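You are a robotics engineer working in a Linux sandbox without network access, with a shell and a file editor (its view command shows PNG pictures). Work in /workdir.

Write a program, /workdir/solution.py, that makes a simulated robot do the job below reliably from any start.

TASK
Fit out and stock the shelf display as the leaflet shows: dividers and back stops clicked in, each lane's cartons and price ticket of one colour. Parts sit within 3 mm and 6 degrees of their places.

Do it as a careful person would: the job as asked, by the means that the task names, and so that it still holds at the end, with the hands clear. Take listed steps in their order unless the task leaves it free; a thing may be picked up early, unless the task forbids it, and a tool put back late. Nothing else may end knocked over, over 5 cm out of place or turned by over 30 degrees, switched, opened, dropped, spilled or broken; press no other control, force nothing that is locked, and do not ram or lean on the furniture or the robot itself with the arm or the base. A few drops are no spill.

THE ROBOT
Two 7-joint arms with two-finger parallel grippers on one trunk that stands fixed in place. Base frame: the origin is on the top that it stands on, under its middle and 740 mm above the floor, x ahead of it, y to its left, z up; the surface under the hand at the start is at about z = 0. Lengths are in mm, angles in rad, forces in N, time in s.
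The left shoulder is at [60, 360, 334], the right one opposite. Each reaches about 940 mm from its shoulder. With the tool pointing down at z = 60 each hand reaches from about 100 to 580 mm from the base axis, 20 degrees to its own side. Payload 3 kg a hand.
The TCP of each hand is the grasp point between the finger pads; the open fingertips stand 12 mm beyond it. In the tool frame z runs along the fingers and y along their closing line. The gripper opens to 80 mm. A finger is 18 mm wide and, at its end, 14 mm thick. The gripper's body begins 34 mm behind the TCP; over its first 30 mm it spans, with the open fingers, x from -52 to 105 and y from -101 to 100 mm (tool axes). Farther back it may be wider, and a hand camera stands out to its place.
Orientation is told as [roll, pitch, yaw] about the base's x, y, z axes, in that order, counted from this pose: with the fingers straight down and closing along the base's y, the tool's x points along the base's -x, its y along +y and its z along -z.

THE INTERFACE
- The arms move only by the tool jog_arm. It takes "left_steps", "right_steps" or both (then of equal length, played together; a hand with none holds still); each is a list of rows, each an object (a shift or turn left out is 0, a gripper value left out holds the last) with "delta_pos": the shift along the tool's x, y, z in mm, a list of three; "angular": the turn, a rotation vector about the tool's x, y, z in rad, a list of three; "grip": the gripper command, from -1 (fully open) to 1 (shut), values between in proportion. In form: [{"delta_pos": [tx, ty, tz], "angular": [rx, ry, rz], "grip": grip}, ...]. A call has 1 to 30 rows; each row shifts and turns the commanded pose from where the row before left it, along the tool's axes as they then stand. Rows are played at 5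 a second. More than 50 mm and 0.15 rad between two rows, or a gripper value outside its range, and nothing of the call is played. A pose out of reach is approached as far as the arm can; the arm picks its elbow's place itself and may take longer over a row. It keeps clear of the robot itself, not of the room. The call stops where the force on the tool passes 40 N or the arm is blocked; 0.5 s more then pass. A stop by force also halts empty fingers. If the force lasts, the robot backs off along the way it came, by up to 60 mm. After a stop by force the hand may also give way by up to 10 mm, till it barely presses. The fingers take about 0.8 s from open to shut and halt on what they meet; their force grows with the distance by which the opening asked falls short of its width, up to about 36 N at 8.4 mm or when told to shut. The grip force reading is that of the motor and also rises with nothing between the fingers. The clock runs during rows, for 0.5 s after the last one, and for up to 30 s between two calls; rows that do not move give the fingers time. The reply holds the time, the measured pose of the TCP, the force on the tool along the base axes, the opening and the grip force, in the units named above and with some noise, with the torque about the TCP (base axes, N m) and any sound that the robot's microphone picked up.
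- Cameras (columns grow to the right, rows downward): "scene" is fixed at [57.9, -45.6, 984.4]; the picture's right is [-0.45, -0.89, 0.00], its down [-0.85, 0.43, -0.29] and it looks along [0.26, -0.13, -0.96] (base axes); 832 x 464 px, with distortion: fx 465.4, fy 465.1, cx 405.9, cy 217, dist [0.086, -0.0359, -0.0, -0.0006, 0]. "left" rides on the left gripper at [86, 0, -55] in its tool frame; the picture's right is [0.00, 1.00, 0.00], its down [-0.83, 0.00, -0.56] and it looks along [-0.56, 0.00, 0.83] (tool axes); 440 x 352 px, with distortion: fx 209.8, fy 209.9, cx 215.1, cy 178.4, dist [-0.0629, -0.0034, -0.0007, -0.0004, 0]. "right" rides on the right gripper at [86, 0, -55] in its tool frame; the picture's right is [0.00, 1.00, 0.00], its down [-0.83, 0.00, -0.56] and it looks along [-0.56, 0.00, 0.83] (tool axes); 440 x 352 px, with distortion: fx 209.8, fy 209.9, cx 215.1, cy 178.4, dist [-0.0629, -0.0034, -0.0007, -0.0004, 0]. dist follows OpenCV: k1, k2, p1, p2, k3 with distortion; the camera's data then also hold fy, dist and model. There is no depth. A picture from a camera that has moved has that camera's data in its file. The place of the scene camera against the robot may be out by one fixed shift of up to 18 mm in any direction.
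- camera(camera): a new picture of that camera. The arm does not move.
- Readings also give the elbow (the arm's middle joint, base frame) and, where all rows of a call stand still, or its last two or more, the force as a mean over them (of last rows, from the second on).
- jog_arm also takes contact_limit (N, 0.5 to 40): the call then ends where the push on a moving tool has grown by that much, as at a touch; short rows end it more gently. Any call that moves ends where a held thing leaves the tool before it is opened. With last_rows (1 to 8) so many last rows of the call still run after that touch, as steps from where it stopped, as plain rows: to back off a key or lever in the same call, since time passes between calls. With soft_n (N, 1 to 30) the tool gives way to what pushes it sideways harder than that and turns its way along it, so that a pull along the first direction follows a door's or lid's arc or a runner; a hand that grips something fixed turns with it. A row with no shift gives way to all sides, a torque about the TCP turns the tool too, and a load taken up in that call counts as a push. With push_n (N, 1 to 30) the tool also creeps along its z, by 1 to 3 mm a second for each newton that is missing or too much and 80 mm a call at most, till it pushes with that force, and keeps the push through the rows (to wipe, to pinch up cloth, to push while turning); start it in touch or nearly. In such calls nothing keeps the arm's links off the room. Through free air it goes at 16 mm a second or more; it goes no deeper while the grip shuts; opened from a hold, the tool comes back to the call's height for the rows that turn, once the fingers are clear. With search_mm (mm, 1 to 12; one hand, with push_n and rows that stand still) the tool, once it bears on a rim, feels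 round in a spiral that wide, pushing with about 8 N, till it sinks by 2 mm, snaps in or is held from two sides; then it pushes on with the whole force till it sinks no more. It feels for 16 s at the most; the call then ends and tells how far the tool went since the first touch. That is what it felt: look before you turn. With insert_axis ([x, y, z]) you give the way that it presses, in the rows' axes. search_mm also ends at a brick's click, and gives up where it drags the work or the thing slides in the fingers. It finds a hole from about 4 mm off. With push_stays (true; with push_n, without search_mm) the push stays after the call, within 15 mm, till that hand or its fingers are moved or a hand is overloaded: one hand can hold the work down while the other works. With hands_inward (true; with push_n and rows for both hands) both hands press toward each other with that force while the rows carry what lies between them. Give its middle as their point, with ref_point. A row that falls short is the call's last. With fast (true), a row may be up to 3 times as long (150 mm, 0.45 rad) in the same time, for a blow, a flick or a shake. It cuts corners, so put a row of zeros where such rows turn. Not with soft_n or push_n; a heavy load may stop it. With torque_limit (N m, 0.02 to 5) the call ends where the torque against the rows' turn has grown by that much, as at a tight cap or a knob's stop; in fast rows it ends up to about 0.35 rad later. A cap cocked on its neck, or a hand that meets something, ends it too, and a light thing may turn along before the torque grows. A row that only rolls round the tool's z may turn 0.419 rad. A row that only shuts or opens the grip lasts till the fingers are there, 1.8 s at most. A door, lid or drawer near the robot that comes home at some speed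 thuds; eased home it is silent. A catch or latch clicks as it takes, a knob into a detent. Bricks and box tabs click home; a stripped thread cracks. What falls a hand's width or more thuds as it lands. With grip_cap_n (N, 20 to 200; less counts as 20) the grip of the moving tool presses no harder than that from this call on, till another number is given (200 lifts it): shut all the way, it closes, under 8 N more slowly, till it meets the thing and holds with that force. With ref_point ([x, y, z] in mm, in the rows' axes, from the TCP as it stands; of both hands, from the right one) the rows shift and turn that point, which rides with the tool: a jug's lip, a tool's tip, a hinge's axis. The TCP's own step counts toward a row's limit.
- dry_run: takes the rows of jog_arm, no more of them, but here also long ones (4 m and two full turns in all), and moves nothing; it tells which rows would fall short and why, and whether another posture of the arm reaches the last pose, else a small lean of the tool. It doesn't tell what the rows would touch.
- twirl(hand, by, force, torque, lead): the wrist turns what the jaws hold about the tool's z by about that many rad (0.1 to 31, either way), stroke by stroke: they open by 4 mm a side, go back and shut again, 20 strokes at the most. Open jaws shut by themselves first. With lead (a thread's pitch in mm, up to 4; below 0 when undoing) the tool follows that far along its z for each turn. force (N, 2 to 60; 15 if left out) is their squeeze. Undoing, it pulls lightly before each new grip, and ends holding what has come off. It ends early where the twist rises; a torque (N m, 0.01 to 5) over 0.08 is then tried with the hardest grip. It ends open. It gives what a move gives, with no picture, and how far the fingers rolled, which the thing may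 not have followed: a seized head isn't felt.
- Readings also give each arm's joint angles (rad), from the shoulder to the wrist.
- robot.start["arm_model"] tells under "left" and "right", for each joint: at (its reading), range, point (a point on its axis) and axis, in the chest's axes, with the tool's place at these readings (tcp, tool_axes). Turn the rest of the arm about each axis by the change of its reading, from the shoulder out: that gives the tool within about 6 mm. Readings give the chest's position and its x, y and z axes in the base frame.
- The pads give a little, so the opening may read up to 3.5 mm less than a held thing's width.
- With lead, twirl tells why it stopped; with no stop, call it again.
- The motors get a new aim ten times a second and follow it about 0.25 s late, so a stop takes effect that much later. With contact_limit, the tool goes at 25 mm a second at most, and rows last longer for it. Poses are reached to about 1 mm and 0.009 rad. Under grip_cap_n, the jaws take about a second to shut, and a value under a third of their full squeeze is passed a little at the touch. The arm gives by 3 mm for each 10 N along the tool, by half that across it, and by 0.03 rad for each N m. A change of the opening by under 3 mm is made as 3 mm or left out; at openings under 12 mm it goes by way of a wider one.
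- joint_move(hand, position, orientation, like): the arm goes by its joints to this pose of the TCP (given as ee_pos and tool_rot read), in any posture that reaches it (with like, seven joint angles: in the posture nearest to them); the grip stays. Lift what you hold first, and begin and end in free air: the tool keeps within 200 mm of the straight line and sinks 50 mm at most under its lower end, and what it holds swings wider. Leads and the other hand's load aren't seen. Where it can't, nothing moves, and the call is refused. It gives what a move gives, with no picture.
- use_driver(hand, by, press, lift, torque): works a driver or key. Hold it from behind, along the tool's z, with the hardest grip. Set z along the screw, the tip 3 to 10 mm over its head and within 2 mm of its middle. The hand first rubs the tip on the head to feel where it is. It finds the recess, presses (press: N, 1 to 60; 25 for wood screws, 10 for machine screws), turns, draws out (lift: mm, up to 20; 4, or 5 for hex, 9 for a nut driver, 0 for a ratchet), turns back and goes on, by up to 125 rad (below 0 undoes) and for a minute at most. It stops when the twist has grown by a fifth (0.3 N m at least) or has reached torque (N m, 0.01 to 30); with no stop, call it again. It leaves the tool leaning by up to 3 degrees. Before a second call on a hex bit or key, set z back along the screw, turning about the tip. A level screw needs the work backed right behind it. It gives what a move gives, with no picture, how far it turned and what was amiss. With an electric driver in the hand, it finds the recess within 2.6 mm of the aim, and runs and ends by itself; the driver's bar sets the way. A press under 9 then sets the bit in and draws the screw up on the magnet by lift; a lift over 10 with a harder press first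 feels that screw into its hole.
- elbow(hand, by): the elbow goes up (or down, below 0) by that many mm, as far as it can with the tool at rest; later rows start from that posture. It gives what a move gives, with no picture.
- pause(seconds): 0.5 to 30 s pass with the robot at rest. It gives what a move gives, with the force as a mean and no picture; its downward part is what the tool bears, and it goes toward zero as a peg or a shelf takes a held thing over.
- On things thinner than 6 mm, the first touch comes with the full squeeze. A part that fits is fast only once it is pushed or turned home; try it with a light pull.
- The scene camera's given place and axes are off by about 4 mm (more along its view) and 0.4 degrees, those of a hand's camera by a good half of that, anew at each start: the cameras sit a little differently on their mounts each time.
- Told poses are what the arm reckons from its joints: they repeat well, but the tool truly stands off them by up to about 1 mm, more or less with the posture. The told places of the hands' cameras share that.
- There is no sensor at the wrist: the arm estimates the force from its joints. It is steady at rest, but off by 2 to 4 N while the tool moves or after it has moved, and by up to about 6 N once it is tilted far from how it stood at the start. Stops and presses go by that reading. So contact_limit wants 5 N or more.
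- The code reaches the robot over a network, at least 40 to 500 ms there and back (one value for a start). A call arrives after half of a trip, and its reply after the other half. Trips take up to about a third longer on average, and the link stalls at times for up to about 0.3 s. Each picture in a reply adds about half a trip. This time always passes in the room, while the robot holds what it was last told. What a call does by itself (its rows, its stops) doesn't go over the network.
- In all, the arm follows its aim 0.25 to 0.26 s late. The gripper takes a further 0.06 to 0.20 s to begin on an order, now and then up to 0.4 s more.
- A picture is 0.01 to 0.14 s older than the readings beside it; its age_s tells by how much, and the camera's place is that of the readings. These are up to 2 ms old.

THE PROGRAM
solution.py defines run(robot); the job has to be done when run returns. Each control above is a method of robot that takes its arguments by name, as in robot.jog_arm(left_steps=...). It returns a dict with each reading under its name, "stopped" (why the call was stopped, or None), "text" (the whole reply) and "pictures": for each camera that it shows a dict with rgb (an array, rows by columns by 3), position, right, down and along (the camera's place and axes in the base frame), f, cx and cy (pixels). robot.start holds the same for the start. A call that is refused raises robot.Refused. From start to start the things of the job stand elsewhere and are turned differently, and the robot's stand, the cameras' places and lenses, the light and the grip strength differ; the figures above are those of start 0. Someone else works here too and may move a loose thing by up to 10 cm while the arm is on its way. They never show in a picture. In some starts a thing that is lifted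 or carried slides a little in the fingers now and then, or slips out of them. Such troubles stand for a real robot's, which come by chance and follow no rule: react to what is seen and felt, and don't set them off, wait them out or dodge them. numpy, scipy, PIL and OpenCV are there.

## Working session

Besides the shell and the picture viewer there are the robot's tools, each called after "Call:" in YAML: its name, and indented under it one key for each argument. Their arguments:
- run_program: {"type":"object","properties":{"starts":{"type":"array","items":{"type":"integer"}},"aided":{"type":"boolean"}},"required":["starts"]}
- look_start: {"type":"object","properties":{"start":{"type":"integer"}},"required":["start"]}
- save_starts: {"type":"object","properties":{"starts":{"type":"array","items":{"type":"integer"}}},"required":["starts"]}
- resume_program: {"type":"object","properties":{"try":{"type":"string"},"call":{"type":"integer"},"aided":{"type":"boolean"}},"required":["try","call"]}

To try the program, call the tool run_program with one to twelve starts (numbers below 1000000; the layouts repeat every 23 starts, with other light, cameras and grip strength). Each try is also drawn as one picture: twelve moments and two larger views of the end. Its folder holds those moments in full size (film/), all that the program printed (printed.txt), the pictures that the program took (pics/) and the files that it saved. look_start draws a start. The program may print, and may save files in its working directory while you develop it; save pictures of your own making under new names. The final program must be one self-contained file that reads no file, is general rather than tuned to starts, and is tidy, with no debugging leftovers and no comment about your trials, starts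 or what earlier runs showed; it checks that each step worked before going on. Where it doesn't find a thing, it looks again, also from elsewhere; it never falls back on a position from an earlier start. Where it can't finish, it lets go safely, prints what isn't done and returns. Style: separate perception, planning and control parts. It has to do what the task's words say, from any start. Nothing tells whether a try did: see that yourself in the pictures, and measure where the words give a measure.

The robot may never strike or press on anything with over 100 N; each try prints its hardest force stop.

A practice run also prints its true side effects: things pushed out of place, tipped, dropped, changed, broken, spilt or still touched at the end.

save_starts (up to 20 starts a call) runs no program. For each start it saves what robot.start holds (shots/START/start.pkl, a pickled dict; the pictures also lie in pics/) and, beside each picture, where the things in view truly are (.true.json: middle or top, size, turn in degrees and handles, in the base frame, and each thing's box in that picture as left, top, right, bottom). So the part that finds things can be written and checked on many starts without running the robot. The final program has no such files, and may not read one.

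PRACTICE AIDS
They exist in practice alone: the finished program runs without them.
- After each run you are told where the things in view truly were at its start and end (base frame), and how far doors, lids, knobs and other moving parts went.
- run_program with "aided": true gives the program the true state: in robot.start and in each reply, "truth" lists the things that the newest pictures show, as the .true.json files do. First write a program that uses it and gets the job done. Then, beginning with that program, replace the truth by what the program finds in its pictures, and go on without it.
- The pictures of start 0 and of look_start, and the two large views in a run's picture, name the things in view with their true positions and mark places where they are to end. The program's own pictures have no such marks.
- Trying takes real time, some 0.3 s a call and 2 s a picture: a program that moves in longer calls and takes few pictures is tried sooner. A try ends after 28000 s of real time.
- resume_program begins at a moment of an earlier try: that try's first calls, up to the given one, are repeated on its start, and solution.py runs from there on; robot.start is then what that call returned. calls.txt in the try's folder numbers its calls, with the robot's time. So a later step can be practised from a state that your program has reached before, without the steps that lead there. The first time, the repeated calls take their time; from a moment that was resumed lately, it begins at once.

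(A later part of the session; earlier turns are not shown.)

```bash
cd /workdir; cat src/k_handler.py
```

```text
# =============================================================================
# CONTROL: taking, passing on and leaving parts
# =============================================================================

TOUCH, HARDEST_PUSH = 8.0, 30.0  # N
GENTLE_GRIP, FULL_GRIP = 20, 200
OVERSHOOT = 2.0  # of a finger that opens from a hold
LONGEST_SLIDE = 24.0  # by which a part may sit higher in the fingers than it seems to


class Handler:
    """Handles the parts, looking before each step and checking after it."""

    def __init__(self, arms, watch):
        self.arms, self.watch, self.rig, self.place = arms, watch, arms.rig, arms.place
        self.way_down = {}
        self.alarms = 0

    def perform(self, carry):
        (self.drag if carry.slide else self.carry if carry.take.grasp.width else self.rake)(carry)

    def carry(self, carry):
        part, take = carry.source.part, carry.take
        self._grip(carry.source, take, functools.partial(self._locate, part))
        held = inverse(self.rig.tool(take.hand)) @ part.pose
        if self.rig.opening(take.hand) < take.grasp.width + 2.5:
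            held = squared(held, take.grasp)
        self.arms.take_hold(Hold(part, take.hand, held, take.grasp, carry.target))
        self.place.parts.remove(part)
        part.moves += 1
        self._lift()
        if carry.handover:
            self._pass_on(carry.handover, carry.leave)
        self.leave(carry.target, carry.leave)

    def drag(self, carry):
        """Slides a board over the bench."""
        def locate(views, doubt):
            return self._locate_board(board, views[-1], doubt) @ carry.source.on_board

        hand, board = carry.take.hand, carry.source.board
        self._grip(carry.source, carry.take, locate)
        grip = inverse(carry.slide[0]) @ self.rig.aim[hand]
        self.rig.jog(hand, *[where @ grip for where in carry.slide[1:]], step=3)
        self.rig.jog(hand, self.rig.corrected(hand, carry.slide[-1] @ grip), step=2)
        self.rig.jog(hand, rest=3, soft_n=3)
        self.place.move(board, self.rig.tool(hand) @ inverse(grip))
        self.rig.set_fingers(hand, carry.leave.opening)
        self.way_down[hand] = carry.leave.tools
        self.withdraw()
        self._locate_board(board, self.arms.look(hand), 8.0)

    def rake(self, carry):
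        """Draws a part over the bench with the shut fingers bearing on it."""
        part, hand, tools = carry.source.part, carry.take.hand, carry.take.tools
        shift = carry.target.where[:3, 3] - carry.source.where[:3, 3]
        part.moves += 1
        self._arrive(carry.take)
        tools = moved_along(tools, self._locate(part, [self.arms.look(hand)], 5.0) @ carry.take.grasp.tool)
        self.rig.set_fingers(hand, 0)
        self._come_down(hand, tools[:-1] + [shifted(tools[-1], 6 * Z)], carry.source)
        self.rig.press(hand, TOUCH)
        bearing = self.rig.aim[hand]
        self.rig.press(hand, TOUCH, shifted(bearing, shift))
        self.way_down[hand] = moved_along(carry.leave.tools, self.rig.aim[hand])
        part.pose = shifted(part.pose, (self.rig.aim[hand] - bearing)[:3, 3] * (1, 1, 0))
        self.withdraw()
        self.watch.update(self.arms.look_round(part.middle(), 260, (0.0, 2.1, -2.1)), part.middle())

    def leave(self, station, access):
        """Puts the held part down, or into its socket or clip."""
        hold, hand = self.arms.hold, access.hand
        hold.tries += 1
        self._arrive(access)
        where = self._look_to_leave(station, 6.0)
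        if np.any(np.array(apart(where @ inverse(hold.pose), access.tools[-1])) > (3.0, 0.04)):
            raise Setback(f"the {hold.part.name} needs another way down")
        tools = moved_along(access.tools, where @ inverse(hold.pose))
        upper, lower = cut_at_hover(tools, hand_boxes(hold.grasp.span) + hold.boxes(), self.place.things(), 6.5)
        self._come_down(hand, upper, station)
        where = self._look_to_leave(station, 2.5)
        tools = moved_along(upper[-1:] + lower, where @ inverse(hold.pose))
        if not self._insert(tools, station):
            self._check_reach(hand, station)
            hold.misses += 1
            hold.part.mishaps[hand, hold.grasp] += 1
            raise Setback(f"the {hold.part.name} did not go home")
        opening = max(access.opening, self.rig.opening(hand) + 3.3)
        if hold.part.kind is CARTON:
            self._rise_clear(hand, opening)
        self.rig.set_fingers(hand, opening)
        self.arms.hold = None
        self.place.note(hold.part, shifted(where, (station.where[2, 3] - where[2, 3]) * Z), station.seat)
        self.withdraw(upper[-1][2, 3])
        self._check_left(hold.part, self.arms.look(hand))
        self.withdraw()
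        self.alarms = 0

    def let_go(self):
        """Lowers the held part till it touches something, and lets go of it."""
        hold, start = self.arms.hold, self.rig.aim[self.arms.hold.hand]
        self.way_down[hold.hand] = [start]
        self.rig.jog(hold.hand, shifted(start, -self.arms.load().corners()[..., 2].min() * Z), step=5, contact_limit=TOUCH)
        self.rig.set_fingers(hold.hand, hold.grasp.span + 2 * TAKING_PLAY)
        self.arms.drop_hold("had to be let go")

    def withdraw(self, height=np.inf):
        """Takes each hand back up the way it came, at first straight up; it stays below `height` if that is given."""
        for hand, tools in list(self.way_down.items()):
            here = self.rig.aim[hand]
            above = [tool for tool in tools[::-1] if here[2, 3] + 2 < tool[2, 3] <= height + 0.1]
            if above:
                first = shifted(here, min(above[0][2, 3] - here[2, 3], 25) * Z)
                self.rig.jog(hand, first, step=5, contact_limit=25)
                self.rig.jog(hand, *above)
            if height == np.inf:
                del self.way_down[hand]

    def _arrive(self, access):
        hand = access.hand
        self.arms.park(other_hand(hand))
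        effort = np.linalg.norm((access.joints - self.rig.joints(hand)) * JOINT_SWEEP, axis=1) / 4000
        self.arms.go(hand, access.joints[np.argmin(access.costs + effort)])

    def _check_reach(self, hand, station):
        if self.rig.is_cramped:
            self.place.out_of_reach.append((hand, station.where[:3, 3]))
            raise Setback(f"the {hand} arm is too cramped to get down with the {station.part.name}")

    def _rise_clear(self, hand, opening):
        """The fingers overshoot as they open, so between two cartons they first rise just clear of their tops."""
        cartons = Boxes.joined(part.boxes() for part in self.place.parts if part.kind is CARTON)
        fingers = finger_boxes(opening + 2 * OVERSHOOT)
        tools = [shifted(self.rig.aim[hand], rise * Z) for rise in range(13)]
        clear = next((tool for tool in tools if fingers.at(tool).gap(cartons) > 2.4), tools[0])
        if clear is not tools[0]:
            self.rig.jog(hand, clear, step=3)

    def _come_down(self, hand, tools, station):
        self.way_down[hand] = tools
        if not self.rig.jog(hand, *tools[1:], step=5, contact_limit=1.5 * TOUCH):
            self._check_reach(hand, station)
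            raise Setback(f"the {hand} hand was stopped on its way down", self.rig.tool(hand)[:3, 3])

    def _lower(self, hand, tools):
        """Follows the poses in short stages that make up for the arm's lag; tells whether nothing was touched."""
        return all(self.rig.jog(hand, self.rig.corrected(hand, tool), step=4, contact_limit=TOUCH)
                   for tool in spaced(tools, 14))

    def _locate(self, part, views, doubt):
        """A part's pose by all these pictures, if the newest still shows it there."""
        if self.watch.locate(part, views[-1:], doubt).is_below(0.28):
            raise Setback(f"the {part.name} is not seen where it was", part.middle())
        part.pose = self.watch.locate(part, views, doubt).pose
        return part.pose

    def _locate_board(self, board, view, doubt):
        where = self.watch.locate_board(board, [view], doubt)
        if where is None:
            raise Setback(f"the {board.name} is not seen where it was", self.place.boards[board][:3, 3])
        return where

    def _check_surroundings(self, view, where):
        """Asks for a new look if something near the work has moved, but not over and over for the same step."""
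        spots = self.watch.surprises(view, where[:3, 3]) if self.alarms < 2 else []
        if spots:
            self.alarms += 1
            raise Setback("something has moved", spots[0])

    def _grip(self, station, access, locate):
        """Goes down to a thing, locating it on the way, and shuts the fingers on it."""
        def look_for_goal(doubt, leeway):
            views.append(self.arms.look(hand))
            tool = locate(views, doubt) @ access.grasp.tool
            self._check_surroundings(views[-1], station.where)
            if np.any(np.array(apart(tool, access.tools[-1])) > leeway):
                raise Setback(f"the {part.name} needs another grasp")
            return tool

        hand, part, views = access.hand, station.part, []
        self.rig.set_fingers(hand, access.opening, grip_cap_n=GENTLE_GRIP if part.kind in (CARTON, TICKET) else FULL_GRIP)
        part.mishaps[hand, access.grasp] += 1
        self._arrive(access)
        goal = look_for_goal(5.0, (4.0, 0.08))
        upper, lower = cut_at_hover(moved_along(access.tools, goal), hand_boxes(access.opening), self.place.things(), 8.5)
        self._come_down(hand, upper, station)
        goal = look_for_goal(3.0, (6.0, 0.12))
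        self._lower(hand, moved_along(upper[-1:] + lower, goal))
        reached = apart(self.rig.tool(hand), goal)[0] < 3.5
        if reached:
            self.rig.set_fingers(hand, 0)
        else:
            self._check_reach(hand, station)
        if not (reached and self.arms.is_gripping(hand, access.grasp)):
            self.rig.set_fingers(hand, access.opening)
            raise Setback(f"the fingers missed the {part.name}", part.middle())
        part.mishaps[hand, access.grasp] -= 1

    def _lift(self):
        hold = self.arms.hold
        free = self.rig.jog(hold.hand, shifted(self.rig.aim[hold.hand], 12 * Z), step=3, contact_limit=2 * TOUCH)
        self.arms.check_hold()
        if not free:
            self.rig.set_fingers(hold.hand, hold.grasp.span + 2 * TAKING_PLAY)
            self.arms.hold = None
            self.place.note(hold.part, hold.part.pose)
            hold.part.mishaps[hold.hand, hold.grasp] += 1
            raise Setback(f"the {hold.part.name} does not come free", hold.part.middle())
        self.withdraw()
        self.arms.check_hold()

    def _pass_on(self, handover, access):
        hold, grasp = self.arms.hold, access.grasp
        giver, taker = hold.hand, access.hand
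        self.arms.go(giver, handover.giver)
        self.arms.check_hold()
        hold.pose = self.watch.locate_held(hold.part, hold.pose, self.rig.look(giver), 0.18)
        if handover_room(hold.true_grasp(), grasp) < 3:
            raise Setback(f"the {hold.part.name} cannot be passed on as it is held")
        self.rig.set_fingers(taker, grasp.width + 14, grip_cap_n=GENTLE_GRIP)
        self.arms.go(taker, handover.taker)
        stand_off = self.rig.aim[taker]
        where = self.rig.tool(giver) @ hold.pose
        for back in (STAND_OFF, 28):
            self.rig.jog(taker, backed(where @ grasp.tool, back), step=4, contact_limit=TOUCH)
            giving = hand_boxes(hold.grasp.width).at(self.rig.tool(giver))
            where = self.watch.locate_offered(hold.part, where, self.rig.look(taker), giving)
        reached = self._lower(taker, [backed(where @ grasp.tool, back) for back in (28, 0)])
        if reached:
            self.rig.set_fingers(taker, 0, grip_cap_n=GENTLE_GRIP if hold.part.kind in (CARTON, TICKET) else FULL_GRIP)
        if not (reached and self.arms.is_gripping(taker, grasp)):
            self.rig.set_fingers(taker, grasp.width + 14)
            self.rig.jog(taker, stand_off, step=5)
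            hold.part.mishaps[giver, hold.grasp] += 1
            raise Setback(f"the {taker} hand missed the {hold.part.name}")
        self.rig.set_fingers(giver, hold.grasp.width + 14)
        held = squared(inverse(self.rig.tool(taker)) @ where, grasp)
        self.arms.take_hold(Hold(hold.part, taker, held, grasp, hold.target))
        self.rig.jog(giver, backed(self.rig.aim[giver], STAND_OFF), step=5, contact_limit=2 * TOUCH)
        self.arms.check_hold()

    def _look_to_leave(self, station, doubt):
        """Where a picture shows the held part's place; how the part is held is measured anew."""
        hold = self.arms.hold
        self.arms.check_hold()
        view = self.rig.look(hold.hand)
        hold.pose = self.watch.locate_held(hold.part, hold.pose, view, 0.08 if hold.misses or hold.part.kind is TICKET else 0.18)
        view = view.without(self.arms.load().grown(1.0))
        where = self._locate_board(station.board, view, doubt) @ station.on_board if station.board else station.where
        self._check_surroundings(view, where)
        return where

    def _insert(self, tools, station):
        """Lowers the held part along the tool poses till it bears, and presses it home; tells whether it got there."""
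        hold, goal, rim, snaps = self.arms.hold, tools[-1], station.rim, self.rig.snaps
        hand, clicks = hold.hand, bool(station.seat) and hold.part.kind.clicks

        def height():
            return self.rig.tool(hand)[2, 3] - goal[2, 3]

        def is_down():
            return abs(height()) < (1.5 if hold.has_slid() else max(rim - 2.5, 4.2))

        def has_clicked():
            return self.rig.snaps > snaps

        over = [shifted(goal, (rim + lift) * Z) for lift in (4.5, 1.5)]
        if self._lower(hand, [tool for tool in tools if tool[2, 3] > over[0][2, 3]] + over):
            self.rig.jog(hand, self.rig.corrected(hand, shifted(goal, -LONGEST_SLIDE * Z)), step=2, contact_limit=TOUCH)
        is_in = is_down()
        for force in (10, 18, 28, HARDEST_PUSH, HARDEST_PUSH) if clicks else (8, 10) if rim else ():
            if height() > rim + 8 or (has_clicked() if clicks else is_in and height() < 1.3):
                break
            feeling = {"search_mm": 3} if not is_in else {"soft_n": 3} if force == HARDEST_PUSH else {}
            is_in |= self.rig.press(hand, force, **feeling) or is_down()
            if is_in and (feeling and not has_clicked() or not clicks):  # feeling round leaves a part leaning
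                straight = between(shifted(goal, height() * Z), self.rig.tool(hand), 0.25)
                self.rig.jog(hand, straight, step=2, contact_limit=TOUCH)
        self.arms.check_hold()
        if clicks:
            return has_clicked() or is_in and self._holds_fast(hand)
        return is_in and (height() < 2.5 or hold.misses > 0) if rim else height() < 3.5

    def _holds_fast(self, hand):
        """Tries a part that has been pressed in with a light pull, which may also make it click."""
        snaps, start = self.rig.snaps, self.rig.aim[hand]
        if self.rig.jog(hand, shifted(start, 6 * Z), step=1, contact_limit=0.75 * TOUCH) and self.rig.snaps == snaps:
            return False
        self.rig.jog(hand, start, step=2, contact_limit=2 * TOUCH)
        return True

    def _check_left(self, part, view):
        """Makes sure that a part has stayed where it was put."""
        found = self.watch.review(part, [view])
        if found.is_below(0.22) or found.is_above(0.4) and has_strayed(part.kind, part.pose, found.pose, True):
            raise Setback(f"the {part.name} is not seen to stand as it was put", part.middle())


def squared(held, grasp):
    """A part's pose in the tool's frame once the pads have turned it square and centred it."""
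    k = np.abs(held[1, :3]).argmax()
    sine = np.cross(held[:3, k] * np.sign(held[1, k]), Y)
    held = pose(turn=rot_of(unit(sine) * np.arcsin(np.linalg.norm(sine)))) @ held
    return shifted(held, -apply(held, grasp.tool[:3, 3])[1] * Y)


def moved_along(tools, goal):
    """The tool poses, all shifted and turned on the spot as the last one is to reach the goal."""
    shift, turn = goal[:3, 3] - tools[-1][:3, 3], goal[:3, :3] @ tools[-1][:3, :3].T
    return [pose(tool[:3, 3] + shift, turn @ tool[:3, :3]) for tool in tools]


def cut_at_hover(tools, body, things, room):
    """A way down in two parts, cut where the body first comes within `room` of the things."""
    for k, ends in enumerate(zip(tools, tools[1:]), 1):
        chain = spaced(ends, 3)
        for hover, tool in zip(chain, chain[1:]):
            if body.at(tool).gap(things) < room:
                return tools[:k] + [hover], tools[k:]
    return tools, tools[-1:]
```

```bash
cd /workdir; cat src/i_arms.py src/l_job.py src/h_rig.py
```

```text
# =============================================================================
# CONTROL: moving through free space and looking round
# =============================================================================

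SURVEY_HEIGHT = 410.0
LONGEST_HOP = 520.0


class NoWay(Setback):
    pass


class Arms:
    """Moves one arm at a time round what is known of the workplace."""

    def __init__(self, rig, place):
        self.rig, self.place = rig, place
        self.hold = self.felt_at = None
        self.rng = np.random.default_rng(0)

    def load(self):
        """The boxes of the part that a hand holds."""
        return self.hold.boxes().at(self.rig.tool(self.hold.hand)) if self.hold else Boxes()

    def is_gripping(self, hand, grasp):
        return max(grasp.width - 4.0, 1.0) < self.rig.opening(hand) < grasp.span + 2.5

    def take_hold(self, hold):
        self.hold, self.felt_at = hold, self.rig.tool(hold.hand) @ hold.pose

    def check_hold(self):
        """Notes where the held part has got to, or that it has slipped out."""
        hold = self.hold
        if hold and not self.is_gripping(hold.hand, hold.grasp):
            self.drop_hold("slipped out of the fingers")
        if hold:
            self.take_hold(hold)

    def drop_hold(self, why):
        """The held part counts as lost, halfway along its way since it was last felt."""
        hold, self.hold = self.hold, None
        hold.part.pose = between(self.felt_at, self.rig.tool(hold.hand) @ hold.pose, 0.5)
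        self.place.lose(hold.part)
        raise Setback(f"the {hold.part.name} {why}", hold.part.middle())

    def look(self, hand):
        """A picture in which a held part is blanked out."""
        return self.rig.look(hand).without(self.load().grown(1.0))

    def space(self, hand, height=TALLEST_PART, other=None):
        """The room for an arm that is to stay above a height."""
        obstacles, load = self.place.room(height) + self.place.things(fine=False), None
        if self.hold and self.hold.hand == hand:
            load = spheres_round(self.hold.boxes())
        elif other is None:
            obstacles += self.load()
        return Space(hand, obstacles, self.rig.joints(other_hand(hand)) if other is None else other, load)

    def go(self, hand, joints):
        """Goes to a posture, keeping above the parts as far as the way's two ends allow."""
        space, ends = self.space(hand), np.array([self.rig.joints(hand), joints])
        lowest = (sphere_places(hand, ends, space.load)[..., 2] - space.radius)[:, space.link >= 2].min()
        way = self.space(hand, np.clip(lowest - 15, 0, TALLEST_PART)).way(*ends, self.rng)
        if way is None:
            raise NoWay(f"the {hand} arm finds no free way")
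        for goal in way:
            start = self.rig.joints(hand)
            count = int(np.ceil(np.linalg.norm((goal - start) * JOINT_SWEEP) / LONGEST_HOP))
            for k in range(count):
                self._hop(hand, start + (goal - start) * (k + 1) / count)
                self.check_hold()

    def _hop(self, hand, joints, halvings=2):
        """One move by the joints; if that is refused, shorter ones, and in the end rows of the tool."""
        start = self.rig.joints(hand)
        if self.rig.hop(hand, joints):
            return
        if halvings:
            self._hop(hand, (start + joints) / 2, halvings - 1)
            self._hop(hand, joints, halvings - 1)
            return
        self.rig.jog(hand, *[tool_pose(hand, q) for q in np.linspace(start, joints, 5)[1:]], step=15)
        if np.linalg.norm((self.rig.joints(hand) - joints) * JOINT_SWEEP) > 150:
            raise NoWay(f"the {hand} arm does not reach a posture")

    def rise(self, hand, height):
        """Draws the hand straight up, as far as that is within easy reach."""
        tool, joints = self.rig.aim[hand], self.rig.joints(hand)
        for _ in range(int(np.ceil((height - tool[2, 3]) / 20))):
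            joints, reached = follow(hand, joints, shifted(tool, 20 * Z))
            if not reached or limit_margin(joints) < 0.03:
                break
            tool = shifted(tool, 20 * Z)
        if tool is not self.rig.aim[hand]:
            self.rig.jog(hand, tool, step=20)

    def park(self, hand):
        if np.abs(self.rig.joints(hand) - PARKED).max() > 0.15:
            self.rise(hand, TALLEST_PART + 50)
            self.go(hand, PARKED)

    def look_from(self, hands, cameras):
        """A picture from the first of the camera poses that one of the hands can take, or None."""
        spaces = [self.space(hand, other=PARKED) for hand in hands]
        for camera, space in itertools.product(cameras, spaces):
            hand = space.hand
            joints, cost = space.rated_postures([camera @ inverse(self.rig.mount[hand])], margin=15)
            if len(joints) and cost[0] < 4:
                with contextlib.suppress(NoWay):
                    self.park(other_hand(hand))
                    self.rise(hand, TALLEST_PART + 50)
                    effort = np.linalg.norm((joints - self.rig.joints(hand)) * JOINT_SWEEP, axis=1) / 1000
                    self.go(hand, joints[np.argmin(cost + effort)])
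                    if self.rig.opening(hand) < 60 and not (self.hold and self.hold.hand == hand):
                        self.rig.set_fingers(hand, FULL_OPENING)
                    return self.look(hand)
        return None

    def look_round(self, point, distance, headings):
        """Pictures of a spot on the bench from several sides."""
        hands, point = nearest_hands(point[1]), np.array([*point[:2], 30.0])
        views = [self.look_from(hands, cameras_round(point, distance, heading)) for heading in headings]
        return [view for view in views if view]

    def sweep(self, columns):
        """Pictures of the bench from high up: along each column from the near side and from the far side."""
        views = []
        for hand in HANDS:
            mine = [y for y in columns if nearest_hands(y)[0] == hand]
            for x, y, heading in [(250, y, 0.0) for y in mine] + [(540, y, np.pi) for y in mine[::-1]]:
                cameras = [camera_pose((x + shift, y, SURVEY_HEIGHT), heading + turn, 0.35)
                           for shift in (0, 50, -50) for turn in (0, 0.4, -0.4)]
                views.append(self.look_from([hand], cameras))
        return [view for view in views if view]


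def nearest_hands(y):
    return HANDS if y > -60 else HANDS[::-1]


# =============================================================================
# THE JOB
# =============================================================================

MOST_SETBACKS = 10  # for each of the leaflet's steps
MOST_DRAGS = 6
SIDES = QUARTER + np.array([0.75, -0.75, np.pi])  # headings in the base's frame: twice at its front, once at its back
SWEEPS = np.linspace((950, 1080), (190, 310), 4).T  # where the cameras go, counted from the wall on the right


class Job:
    def __init__(self, robot):
        self.rig, self.place = Rig(robot), Workplace()
        self.arms, self.watch = Arms(self.rig, self.place), Watch(self.place)
        self.handler = Handler(self.arms, self.watch)
        self.drags = 0
        self.turns = itertools.cycle((0.0, 0.6, -0.6))

    def run(self):
        self.survey()
        if self.place.missing():
            print(f"Nothing is done, as this was not found: {', '.join(self.place.missing())}.")
        else:
            self.assemble()

    def survey(self):
        """Finds the kit, from more places if need be, and calibrates the cameras on it."""
        rig, place = self.rig, self.place
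        views = [rig.view(hand, rig.robot.start["pictures"][hand]) for hand in HANDS]
        self._calibrate(views, {view.hand: rough_mount(view, rig.told_mount[view.hand]) for view in views}, [])
        place.note_walls(views)
        for hand in HANDS:
            self.arms.rise(hand, TALLEST + 50)
        for columns in SWEEPS:
            views += self.arms.sweep(place.right + columns)
            place.note_walls(views)
            place.read_survey(views)
            if place.marks():
                self._calibrate(views, rig.mount, place.marks())
                place.read_survey(views)
            if not place.missing() and not place.lost:
                break

    def _calibrate(self, views, mounts, marks):
        self.rig.mount = calibrate(views, mounts, marks, self.place.things() if marks else Boxes())
        for view in views:
            view.mount_at(self.rig.mount[view.hand])

    def assemble(self):
        """Goes through the leaflet's steps, and once more through those that could not be done."""
        for _ in range(2):
            self.take_steps()
        if self.arms.hold:
            self.attempt(self.handler.let_go)
        for hand in HANDS:
            self.attempt(self.arms.park, hand)
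        for seat in self.place.open_seats(SEATS):
            print(f"Not done: the {seat.kind.name} at {seat.pose[:2, 3]} on the base.")

    def take_steps(self):
        """Takes the earliest step that is not done, and looks whether what stands loose in the display is still right."""
        place, chances = self.place, [3] * len(STEPS)
        while due := [k for k, step in enumerate(STEPS) if chances[k] and place.open_seats(step)]:
            step = STEPS[due[0]]
            self.fill(step)
            chances[due[0]] = 0 if place.open_seats(step) else chances[due[0]] - 1
            if not step[0].kind.clicks:
                self.attempt(self.look_again, place.base[:3, 3], 0.0)

    def fill(self, step):
        """Fills the seats of one step."""
        place, setbacks, may_drag, may_search = self.place, 0, True, True
        for _ in range(6 * len(step) + MOST_SETBACKS):
            seats = place.open_seats(step)
            if self.arms.hold:
                way = way_to_leave(place, self.arms.hold) if self.arms.hold.tries < 10 else None
                done = self.attempt(self.handler.leave, *way) if way else self.attempt(self.handler.let_go)
            elif not seats or setbacks >= MOST_SETBACKS:
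                return
            else:
                early = early_drag(place) if may_drag and self.drags < MOST_DRAGS else None
                carry = early or next_carry(place, seats) or freeing_drag(place, seats) or rescue(place, seats)
                if carry:
                    done = self.attempt(self.handler.perform, carry)
                elif may_search:
                    done = self.attempt(self.search, seats)
                else:
                    return
                self.drags += bool(early)
                may_drag, may_search = bool(early) or not done, bool(carry)
            setbacks += not done

    def attempt(self, action, *arguments):
        """Tries an action; after a setback the hands draw back and the cameras look again."""
        try:
            action(*arguments)
            return True
        except Setback as setback:
            print(setback)
            point = setback.point
        for _ in range(3):
            try:
                self.arms.check_hold()
                self.handler.withdraw()
                if point is not None:
                    self.look_again(point, next(self.turns))
                break
            except Setback as setback:
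                print(setback)
                point = point if setback.point is None else setback.point
        return False

    def look_again(self, point, turn):
        """Looks at a spot from three sides, and over the whole bench if a part is missing there."""
        views = self.arms.look_round(point, 290, yaw_of(self.place.base) + turn + SIDES)
        self.watch.update(views, point)
        if self.place.lost:
            self.watch.update(views + self.arms.sweep(self.place.right + SWEEPS[0]), point)

    def search(self, seats):
        """With no way to go on, looks from nearer and from other sides at the parts needed, and on the boards."""
        place = self.place
        needed = dict.fromkeys(place.lost + [part for seat in seats for part in place.candidates(seat)])
        points = [part.middle() for part in needed] + [where[:3, 3] for where in place.boards.values()]
        for k, point in enumerate(points):
            if place.lost or k < len(needed):
                self.watch.update(self.arms.look_round(point, 230, (1.05, np.pi, -1.05)), point)


def run(robot):
    Job(robot).run()


# =============================================================================
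# CONTROL: the robot's calls
# =============================================================================

class Setback(Exception):
    """A step did not work out; the job goes on from what it knows, after a new look at `point` if that is given."""

    def __init__(self, what, point=None):
        super().__init__(what)
        self.point = point


class Rig:
    """The robot's controls in terms of poses, with its latest readings."""

    def __init__(self, robot):
        self.robot, self.reply = robot, robot.start
        self.aim = {hand: self.tool(hand) for hand in HANDS}
        self.told_mount = {hand: inverse(self.tool(hand)) @ View(robot.start["pictures"][hand]).camera
                           for hand in HANDS}
        self.mount = dict(self.told_mount)
        self.snaps = 0
        self.is_cramped = False  # whether the last jog ended at the limits of the arm itself

    def _call(self, control, **arguments):
        reply = getattr(self.robot, control)(**arguments)
        self.snaps += sum(line.startswith("heard") and "snap" in line for line in reply.get("text", "").splitlines())
        return reply

    def joints(self, hand):
        return np.array(self.reply[hand + "_joint angles"], float)

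    def tool(self, hand):
        turn = Rotation.from_euler("xyz", self.reply[hand + "_tool_rot"]).as_matrix() @ TOOL_DOWN
        return pose(self.reply[hand + "_ee_pos"], turn)

    def opening(self, hand):
        return float(self.reply[hand + "_finger_gap"])

    def force(self, hand):
        return np.array(self.reply[hand + "_force"], float)

    def view(self, hand, picture):
        view = View(picture, hand, self.opening(hand), {side: self.joints(side) for side in HANDS})
        view.tool = view.camera @ inverse(self.told_mount[hand])
        view.mount_at(self.mount[hand])
        return view

    def look(self, hand):
        return self.view(hand, self._call("camera", camera=hand)["pictures"][hand])

    def hop(self, hand, joints):
        """A short move by the joints; tells whether the robot took it on."""
        tool = tool_pose(hand, joints)
        angles = Rotation.from_matrix(tool[:3, :3] @ TOOL_DOWN).as_euler("xyz")
        try:
            self.reply = self._call("joint_move", hand=hand, position=tool[:3, 3].tolist(),
                                    orientation=angles.tolist(), like=joints.tolist())
        except self.robot.Refused:
            return False
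        self.aim[hand] = self.tool(hand) if self.reply["stopped"] else tool
        if self.reply["stopped"]:
            raise Setback(f"the {hand} arm was {self.reply['stopped']}", self.aim[hand][:3, 3])
        return True

    def jog(self, hand, *tools, step=10.0, rest=0, **limits):
        """Moves the tool along straight lines by `step` mm a row, and tells whether it got there."""
        chain = spaced([self.aim[hand], *tools], step)
        chain += chain[-1:] * rest
        for first in range(0, len(chain) - 1, 30):
            some = chain[first:first + 31]
            self.reply = self._call("jog_arm", **{hand + "_steps": rows_along(some)}, **limits)
            here, stopped = self.tool(hand), self.reply["stopped"] or ""
            lag = 0 if stopped or "push_n" in limits else apart(here, some[-1])[0]
            self.is_cramped = ("robot's body" in stopped or lag > 8 and "contact_limit" in limits
                               or lag > 2 and any("out of reach" in key for key in self.reply))
            if "row's line" in stopped:
                self.aim[hand] = min(spaced(some, 0.2), key=lambda tool: apart(tool, here)[0])
            else:
                self.aim[hand] = here if stopped or self.is_cramped or "push_n" in limits else some[-1]
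            if stopped or self.is_cramped:
                return False
        return True

    def press(self, hand, force, *tools, **feeling):
        """Pushes straight down, on the spot or along a way; tells whether feeling round has found a hole."""
        down = (-self.aim[hand][2, :3]).tolist()
        self.jog(hand, *tools, step=3, rest=0 if tools else 10, push_n=force, insert_axis=down, **feeling)
        return "held from two sides" in (self.reply["stopped"] or "")

    def corrected(self, hand, tool):
        """What to aim at to reach a tool pose, given by how much the arm now lags behind its aim."""
        aim, here = self.aim[hand], self.tool(hand)
        return pose(tool[:3, 3] + aim[:3, 3] - here[:3, 3], aim[:3, :3] @ here[:3, :3].T @ tool[:3, :3])

    def set_fingers(self, hand, opening, **limits):
        command = float(np.clip(1 - 2 * opening / FULL_OPENING, -1, 1))
        self.reply = self._call("jog_arm", **{hand + "_steps": [{"grip": command}]}, **limits)


def rows_along(tools):
    changes = [inverse(a) @ b for a, b in zip(tools, tools[1:])]
    return [{"delta_pos": change[:3, 3].tolist(), "angular": rotvec_of(change[:3, :3]).tolist()} for change in changes]
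```

```bash
cd /workdir; cat src/f_motion.py src/e_workplace.py
```

```text
# =============================================================================
# PLANNING: postures and ways through free space
# =============================================================================

PARKED = np.array([0.0, -0.9, 0.0, 2.0, 0.0, 1.2, 0.0])
JOINT_SWEEP = np.array([800.0, 800, 550, 600, 280, 280, 130])
WALL_PLAY = np.array([0, 0, 40, 40, 40, 12, 12, 0])  # for each link; the robot may put its elbow elsewhere than asked
SELF_PAIRS = ((0, 5), (0, 6), (0, 7), (1, 5), (1, 6), (1, 7), (2, 5), (2, 6), (2, 7), (3, 7))


class Space:
    """The room as one arm meets it, with the other arm at rest and, maybe, a load in the hand."""

    def __init__(self, hand, obstacles, other_joints, load=None):
        self.hand, self.load = hand, load
        self.obstacles = obstacles + TRUNK
        self.radius, self.link = SPHERES[:, 3], SPHERE_LINK
        if load is not None:
            self.radius = np.concatenate([self.radius, load[:, 3]])
            self.link = np.concatenate([self.link, [HAND_LINK] * len(load)])
        is_wall = np.append(obstacles.half[:, 2] > TALLEST, np.zeros(len(TRUNK)))
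        self.keep_off = (self.radius[:, None] + np.outer(WALL_PLAY[self.link], is_wall)).astype(np.float32)
        self.other = sphere_places(other_hand(hand), other_joints)
        self.pairs = np.nonzero(sum(np.outer(self.link == a, self.link == b) for a, b in SELF_PAIRS))

    def clearance(self, joints, near_work=False):
        """Least distance for each posture. Near the work, the room of the hand itself is judged elsewhere."""
        places = sphere_places(self.hand, np.atleast_2d(joints), self.load)
        spared = (self.link == HAND_LINK) & near_work
        outer = (self.link >= 2) & ~spared
        room = (self.obstacles.distance(places[:, outer]) - self.keep_off[outer]).min((1, 2))
        i, j = self.pairs
        own = np.linalg.norm(places[:, i] - places[:, j], axis=-1) - self.radius[i] - self.radius[j]
        own[:, (self.link[i] == 0) & spared[j]] = np.inf
        square = (places ** 2).sum(-1)[..., None] - 2 * places @ self.other.T + (self.other ** 2).sum(-1)
        other = np.sqrt(np.maximum(square, 0)) - self.radius[:, None] - SPHERES[:, 3]
        other[:, np.outer(spared, np.isin(SPHERE_LINK, (0, HAND_LINK)))] = np.inf
        return np.minimum(room, np.minimum(own.min(-1), other.min((1, 2)) - 12.0))

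    def line_is_free(self, a, b, margins):
        """Whether the straight way between two postures keeps the wanted room; less is asked near its ends."""
        length = np.linalg.norm((b - a) * JOINT_SWEEP)
        share = np.linspace(0, 1, int(length / 22) + 2)
        wanted = np.minimum(margins[1], np.minimum(margins[0] + 0.1 * share * length,
                                                   margins[2] + 0.1 * (1 - share) * length))
        for some in (slice(None, None, 6), slice(None)):
            if (self.clearance(a + share[some, None] * (b - a)) < wanted[some] - 0.5).any():
                return False
        return True

    def way(self, start, goal, rng, margin=25.0):
        """Postures that lead from start to goal by free straight lines, or None."""
        ends = np.minimum(self.clearance([start, goal]) - 2.0, margin)

        def free(a, b):
            at = [ends[0] if q is start else ends[1] if q is goal else margin for q in (a, b)]
            return self.line_is_free(a, b, (at[0], margin, at[1]))

        if free(start, goal):
            return [goal]
        for rise in (60, 130, 220):
            raised = [follow(self.hand, q, shifted(tool_pose(self.hand, q), rise * Z))[0] for q in (start, goal)]
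            chain = [start] + raised + [goal]
            if limit_margin(np.array(raised)).min() > 0.03 and all(map(free, chain, chain[1:])):
                return self._shortened(chain, free)[1:]
        chain = self._grow_trees(start, goal, free, rng)
        return chain and self._shortened(chain, free)[1:]

    @staticmethod
    def _shortened(chain, free):
        short, at = [chain[0]], 0
        while at < len(chain) - 1:
            at = next(k for k in range(len(chain) - 1, at, -1) if k == at + 1 or free(chain[at], chain[k]))
            short.append(chain[at])
        return short

    @staticmethod
    def _grow_trees(start, goal, free, rng):
        """Grows a random tree from either end till the two meet."""
        trees = [[(start, None)], [(goal, None)]]

        def nearest(tree, q):
            return int(np.argmin([np.linalg.norm((node - q) * JOINT_SWEEP) for node, _ in tree]))

        def trail(tree, k):
            return [] if k is None else trail(tree, tree[k][1]) + [tree[k][0]]

        for turn in range(500):
            mine, theirs = trees[turn % 2], trees[1 - turn % 2]
            aim = start + rng.random() * (goal - start) + rng.normal(size=7) * (0.35 + turn / 400)
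            aim = np.clip(aim, JOINT_LOW + 0.08, JOINT_HIGH - 0.08)
            k = nearest(mine, aim)
            step = aim - mine[k][0]
            node = mine[k][0] + step * min(1.0, 450 / np.linalg.norm(step * JOINT_SWEEP))
            if not free(mine[k][0], node):
                continue
            mine.append((node, k))
            k = nearest(theirs, node)
            if free(node, theirs[k][0]):
                chain = trail(mine, len(mine) - 1) + trail(theirs, k)[::-1]
                return chain[::-1] if turn % 2 else chain
        return None

    def rated_postures(self, tools, near_work=False, margin=8.0, start=None):
        """Postures at the last tool pose, and their costs, in which the arm has followed all the poses; best first."""
        joints = postures(self.hand, tools[0]) if start is None else start
        joints = joints[np.abs(joints[:, 2]) < 1.6]
        cost = np.zeros(len(joints))
        for k, tool in enumerate(tools):
            if k and len(joints):
                joints, reached = follow(self.hand, joints, tool)
                keep = reached & (limit_margin(joints) > 0.04) & (np.abs(joints[:, 2]) < 1.7)
                joints, cost = joints[keep], cost[keep]
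            if not len(joints):
                break
            room = self.clearance(joints, near_work)
            cost = np.maximum(cost, posture_cost(self.hand, joints) + 3 * np.exp(-np.maximum(room, 0) / 20))
            joints, cost = joints[room > margin], cost[room > margin]
        order = np.argsort(cost)
        return joints[order], cost[order]


def spheres_round(boxes):
    """Small spheres (x, y, z, radius) spread over the boxes."""
    points = [middle + grid_of(*[np.linspace(-h, h, int(h / 22) + 2) if h > 5 else [0.0] for h in half]) @ axes.T
              for middle, half, axes in zip(boxes.middle, boxes.half, boxes.axes)]
    return np.pad(np.vstack(points), ((0, 0), (0, 1)), constant_values=9.0)


def other_hand(hand):
    return HANDS[1 - HANDS.index(hand)]


def posture_cost(hand, joints):
    """Low for an upright elbow, far from joint limits and from stretched or singular postures."""
    agility = np.linalg.svd(jacobian(hand, link_frames(hand, joints)), compute_uv=False)[:, -1]
    return (0.25 * joints[:, 2] ** 2 + 0.12 * joints[:, 4] ** 2 + 0.1 * joints[:, 0] ** 2
            + 3 * np.exp(-limit_margin(joints) / 0.12) + 4 * np.exp(-agility / 0.07))


def camera_pose(eye, heading, tilt):
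    """A camera that looks down, tilted toward a heading, with the fingers on that side."""
    return pose(eye, rot_z(heading) @ rot_y(-tilt) @ np.array([[0.0, 1, 0], [1, 0, 0], [0, 0, -1]]))


def cameras_round(point, distance, heading):
    """Camera poses that show a point clear of the fingers, those that face it along the heading first."""
    for stretch, swing in ((1, 0), (1.15, 0.8), (1.15, -0.8), (1.45, 0)):
        for turn, tilt in itertools.product((0, 0.35, -0.35, 0.7, -0.7), (0.55, 0.35, 0.8)):
            back = rot_z(heading + turn) @ rot_y(-tilt + 0.1) @ Z
            yield camera_pose(point + stretch * distance * back, heading + turn + swing, tilt)


# =============================================================================
# PERCEPTION: what is known of the workplace
# =============================================================================

BENCH_FRONT, BENCH_MIDDLE = -85.0, (350.0, -300.0, 0.0)
TALLEST = 270.0  # nothing on the bench stands higher than this
TALLEST_PART = 140.0
TALLEST_LOOSE = 90.0


@dataclass(eq=False)
class Part:
    kind: Kind
    colour: str
    pose: np.ndarray
    seat: Seat = None
    mishaps: Counter = field(default_factory=Counter)  # for each hand and grasp
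    moves: int = 0

    @property
    def edges(self):
        return self.kind.edges[self.colour]

    @property
    def name(self):
        return self.kind.name if len(self.kind.colours) == 1 else f"{self.colour} {self.kind.name}"

    def boxes(self):
        return self.kind.boxes.at(self.pose)

    def middle(self):
        return apply(self.pose, self.kind.middle)

    def is_loose(self):
        """Whether it is neither in its seat nor in a clip."""
        return not self.seat and (self.kind in (CARTON, STOP) or not is_upright(self.pose))


class Workplace:
    """The bench and the things on it, as the pictures have shown them."""

    def __init__(self):
        self.ahead = self.right = 0.0
        self.leaflet = self.lanes = None
        self.boards, self.homes = {}, {}  # their poses now, and before the robot slid them
        self.parts, self.lost = [], []
        self.out_of_reach = []  # hands, and the spots that they have failed to get to

    @property
    def base(self):
        return self.boards[BASE]

    def left(self):
        """Where the kit ends to the left; other people's things may stand beyond."""
        return max(board.plate.at(where).corners()[..., 1].max() for board, where in self.boards.items()) + 25

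    def room(self, height=0.0):
        """Walls, leaflet and the bench, filled to a height; what is not known is taken to be full."""
        known = not self.missing()
        left = self.left() if known else -2500
        boxes = Boxes.spanning((BENCH_FRONT, 1500, -2500, 2500, -100, height if known else TALLEST_PART),
                               (self.ahead, 1500, -2500, 2500, 0, 2000), (-1000, 1500, -2500, self.right, 0, 2000),
                               (170, 400, left, 2500, 0, 75), (400, 1500, left, 2500, 0, TALLEST))
        return boxes + LEAFLET_BOXES.at(self.leaflet) if known else boxes

    def things(self, without=(), fine=True):
        """The boards and the parts."""
        boards = [(BASE_BULK if board is BASE and not fine else board.boxes).at(where)
                  for board, where in self.boards.items() if board not in without]
        return Boxes.joined(boards + [part.boxes() for part in self.parts if part not in without])

    def candidates(self, seat):
        return [part for part in self.parts
                if part.kind is seat.kind and part.colour == seat.colour(self.lanes) and not part.seat]

    def open_seats(self, seats):
        return [seat for seat in seats if all(part.seat is not seat for part in self.parts)]

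    def board_under(self, point):
        return next((board for board, where in self.boards.items()
                     if board.plate.at(where).distance((point[0], point[1], 1.0))[0] <= 0), None)

    def riders(self, board):
        return [part for part in self.parts if self.board_under(part.middle()) is board]

    def fixtures(self, board):
        """The parts that sit fast on a board: clicked into the base, or upright in a holder's clips."""
        if board is BASE:
            return [part for part in self.parts if part.seat and part.kind.clicks]
        return [part for part in self.riders(board) if part.kind not in (STOP, CARTON) and is_upright(part.pose)]

    def model(self, board):
        """The edges and boxes of a board with its fixtures."""
        fixed = [(part, inverse(self.boards[board]) @ part.pose) for part in self.fixtures(board)]
        return (Edges.joined([BASE_EDGES] * (board is BASE) + [part.edges.at(where) for part, where in fixed]),
                Boxes.joined([board.boxes] + [part.kind.boxes.at(where) for part, where in fixed]))

    def move(self, board, where):
        """Notes a new pose of a board, and of the parts that ride on it."""
        where = flat_pose(*where[:2, 3], yaw_of(where))
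        for part in self.riders(board):
            part.pose = where @ inverse(self.boards[board]) @ part.pose
        self.boards[board] = where

    def lose(self, part):
        part.seat = None
        self.parts = [other for other in self.parts if other is not part]
        self.lost.append(part)

    def note(self, part, where, seat=None):
        part.pose, part.seat = where, seat
        self.parts = [other for other in self.parts if other is not part] + [part]
        self.lost = [other for other in self.lost if other is not part]

    def without(self, parts):
        other = copy.copy(self)
        other.parts = [part for part in self.parts if part not in parts]
        return other

    def after_move(self, board, where):
        other = copy.copy(self)
        other.parts, other.boards = [copy.copy(part) for part in self.parts], dict(self.boards)
        other.move(board, where)
        return other

    def floor_at(self, point):
        """The height of what a thing would lie on there, or None beyond the kit's part of the bench."""
        if not (BENCH_FRONT < point[0] < self.ahead and self.right < point[1] < 640):
            return None
        board = self.board_under(point)
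        return board.height if board else 0.0

    def holder_height(self, point):
        """The same for a thing that stands on a holder, wherever that may be."""
        return None if self.floor_at(point) is None else BOARD

    def settled(self, kind, where):
        """The nearest pose in which a part rests squarely on what is under it."""
        rest, middle = kind.rest_of(where), apply(where, kind.middle)
        square = flat_pose(0, 0, yaw_of(where @ inverse(rest)), self.floor_at(middle) or 0.0) @ rest
        return shifted(square, (middle - apply(square, kind.middle)) * (1, 1, 0))

    def is_open_ground(self, points):
        """For each point, whether a part of the kit could be at that spot."""
        x, y = points[..., 0], points[..., 1]
        return ((BENCH_FRONT < x) & (x < self.ahead) & (self.right < y) & (y < self.left() + 100)
                & (LEAFLET_BOXES.at(self.leaflet).distance(points * (1, 1, 0) + 30 * Z).min(-1) > 5))

    def solid(self, without=()):
        """The bench, the leaflet, the boards' plates and the parts."""
        plates = Boxes.joined(board.plate.at(where) for board, where in self.boards.items())
        return self.room()[:1] + LEAFLET_BOXES.at(self.leaflet) + plates + self.things([*without, *self.boards])

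    def could_rest(self, part, where):
        """Whether a part at this pose would neither be sunk in something nor float."""
        boxes, solid = part.kind.boxes.at(where), self.solid([part])
        return boxes.gap(solid) > -4.5 and boxes.gap(solid + self.things([part])) < 4.5

    def sockets(self, kind):
        """The poses of the empty seats and clips for a kind of part."""
        poses = ([self.base @ seat.pose for seat in SEATS if seat.kind is kind]
                 + [where @ stand for board, where in self.boards.items() for other, stand in board.stands if other is kind])
        return [where for where in poses
                if all(misplacement(kind, where, part.pose)[0] > 15 for part in self.parts if part.kind is kind)]

    def note_walls(self, views):
        """The walls stand where the bench is seen to end, and beyond wherever the arms have been."""
        arms = np.vstack([sphere_places(hand, views[0].joints[hand]) for hand in HANDS])
        radius = np.tile(SPHERES[:, 3], 2)
        ahead, right = bench_ends(views)
        self.ahead, self.right = max(ahead, (arms[:, 0] + radius).max()), min(right, (arms[:, 1] - radius).min())

    def read_survey(self, views):
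        """Finds the kit as it was laid out; loose parts that are not found count as lost."""
        self.leaflet, self.lanes = find_leaflet(views)
        headers = find_loose(views, HEADER, "yellow", HEADER.rests[:1], self.holder_height, Boxes())[:2]
        racks = [where @ like @ inverse(RACK.stands[-1][1]) for _, where in headers for like in HEADER.likenesses]
        stops = find_loose(views, STOP, "purple", STOP.rests[:1], self.holder_height, Boxes())[:3]
        trays = [where @ inverse(stand) for _, where in stops for stand in TRAY_STOPS]
        poses = {BASE: find_base(views), RACK: find_holder(holder_model(RACK), racks, views),
                 TRAY: find_holder(holder_model(TRAY), trays, views)}
        self.boards = {board: where for board, where in poses.items() if where is not None}
        self.homes = dict(self.boards)
        self.parts = [Part(kind, kind.colours[0], where @ stand)
                      for board, where in self.boards.items() for kind, stand in board.stands]
        tickets = [part for part in self.parts if part.kind is TICKET]
        for ticket, colour in zip(tickets, ticket_colours(views, [part.pose for part in tickets], self.things(tickets))):
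            ticket.colour = colour
        self.lost = []
        for kind, colour, count in [(STOP, "purple", 3)] + [(CARTON, colour, 2) for colour in LANE_COLOURS]:
            found = find_loose(views, kind, colour, kind.rests, self.floor_at, self.things())
            found = [Part(kind, colour, where) for score, where in found[:count] if score > 0.12]
            self.parts += found
            self.lost += [Part(kind, colour, pose(BENCH_MIDDLE)) for _ in range(count - len(found))]

    def missing(self):
        """What has not been found and cannot be done without."""
        return ["leaflet"] * (self.leaflet is None) + [board.name for board in (BASE, RACK, TRAY) if board not in self.boards]

    def marks(self):
        """Things that stand flat and sharp enough to calibrate the cameras on."""
        return ([(BASE_EDGES[::2] if board is BASE else holder_model(board)[0], where) for board, where in self.boards.items()]
                + [(part.edges, part.pose) for part in self.parts if part.kind is CARTON and part.pose[2, 2] > 0.999])
```

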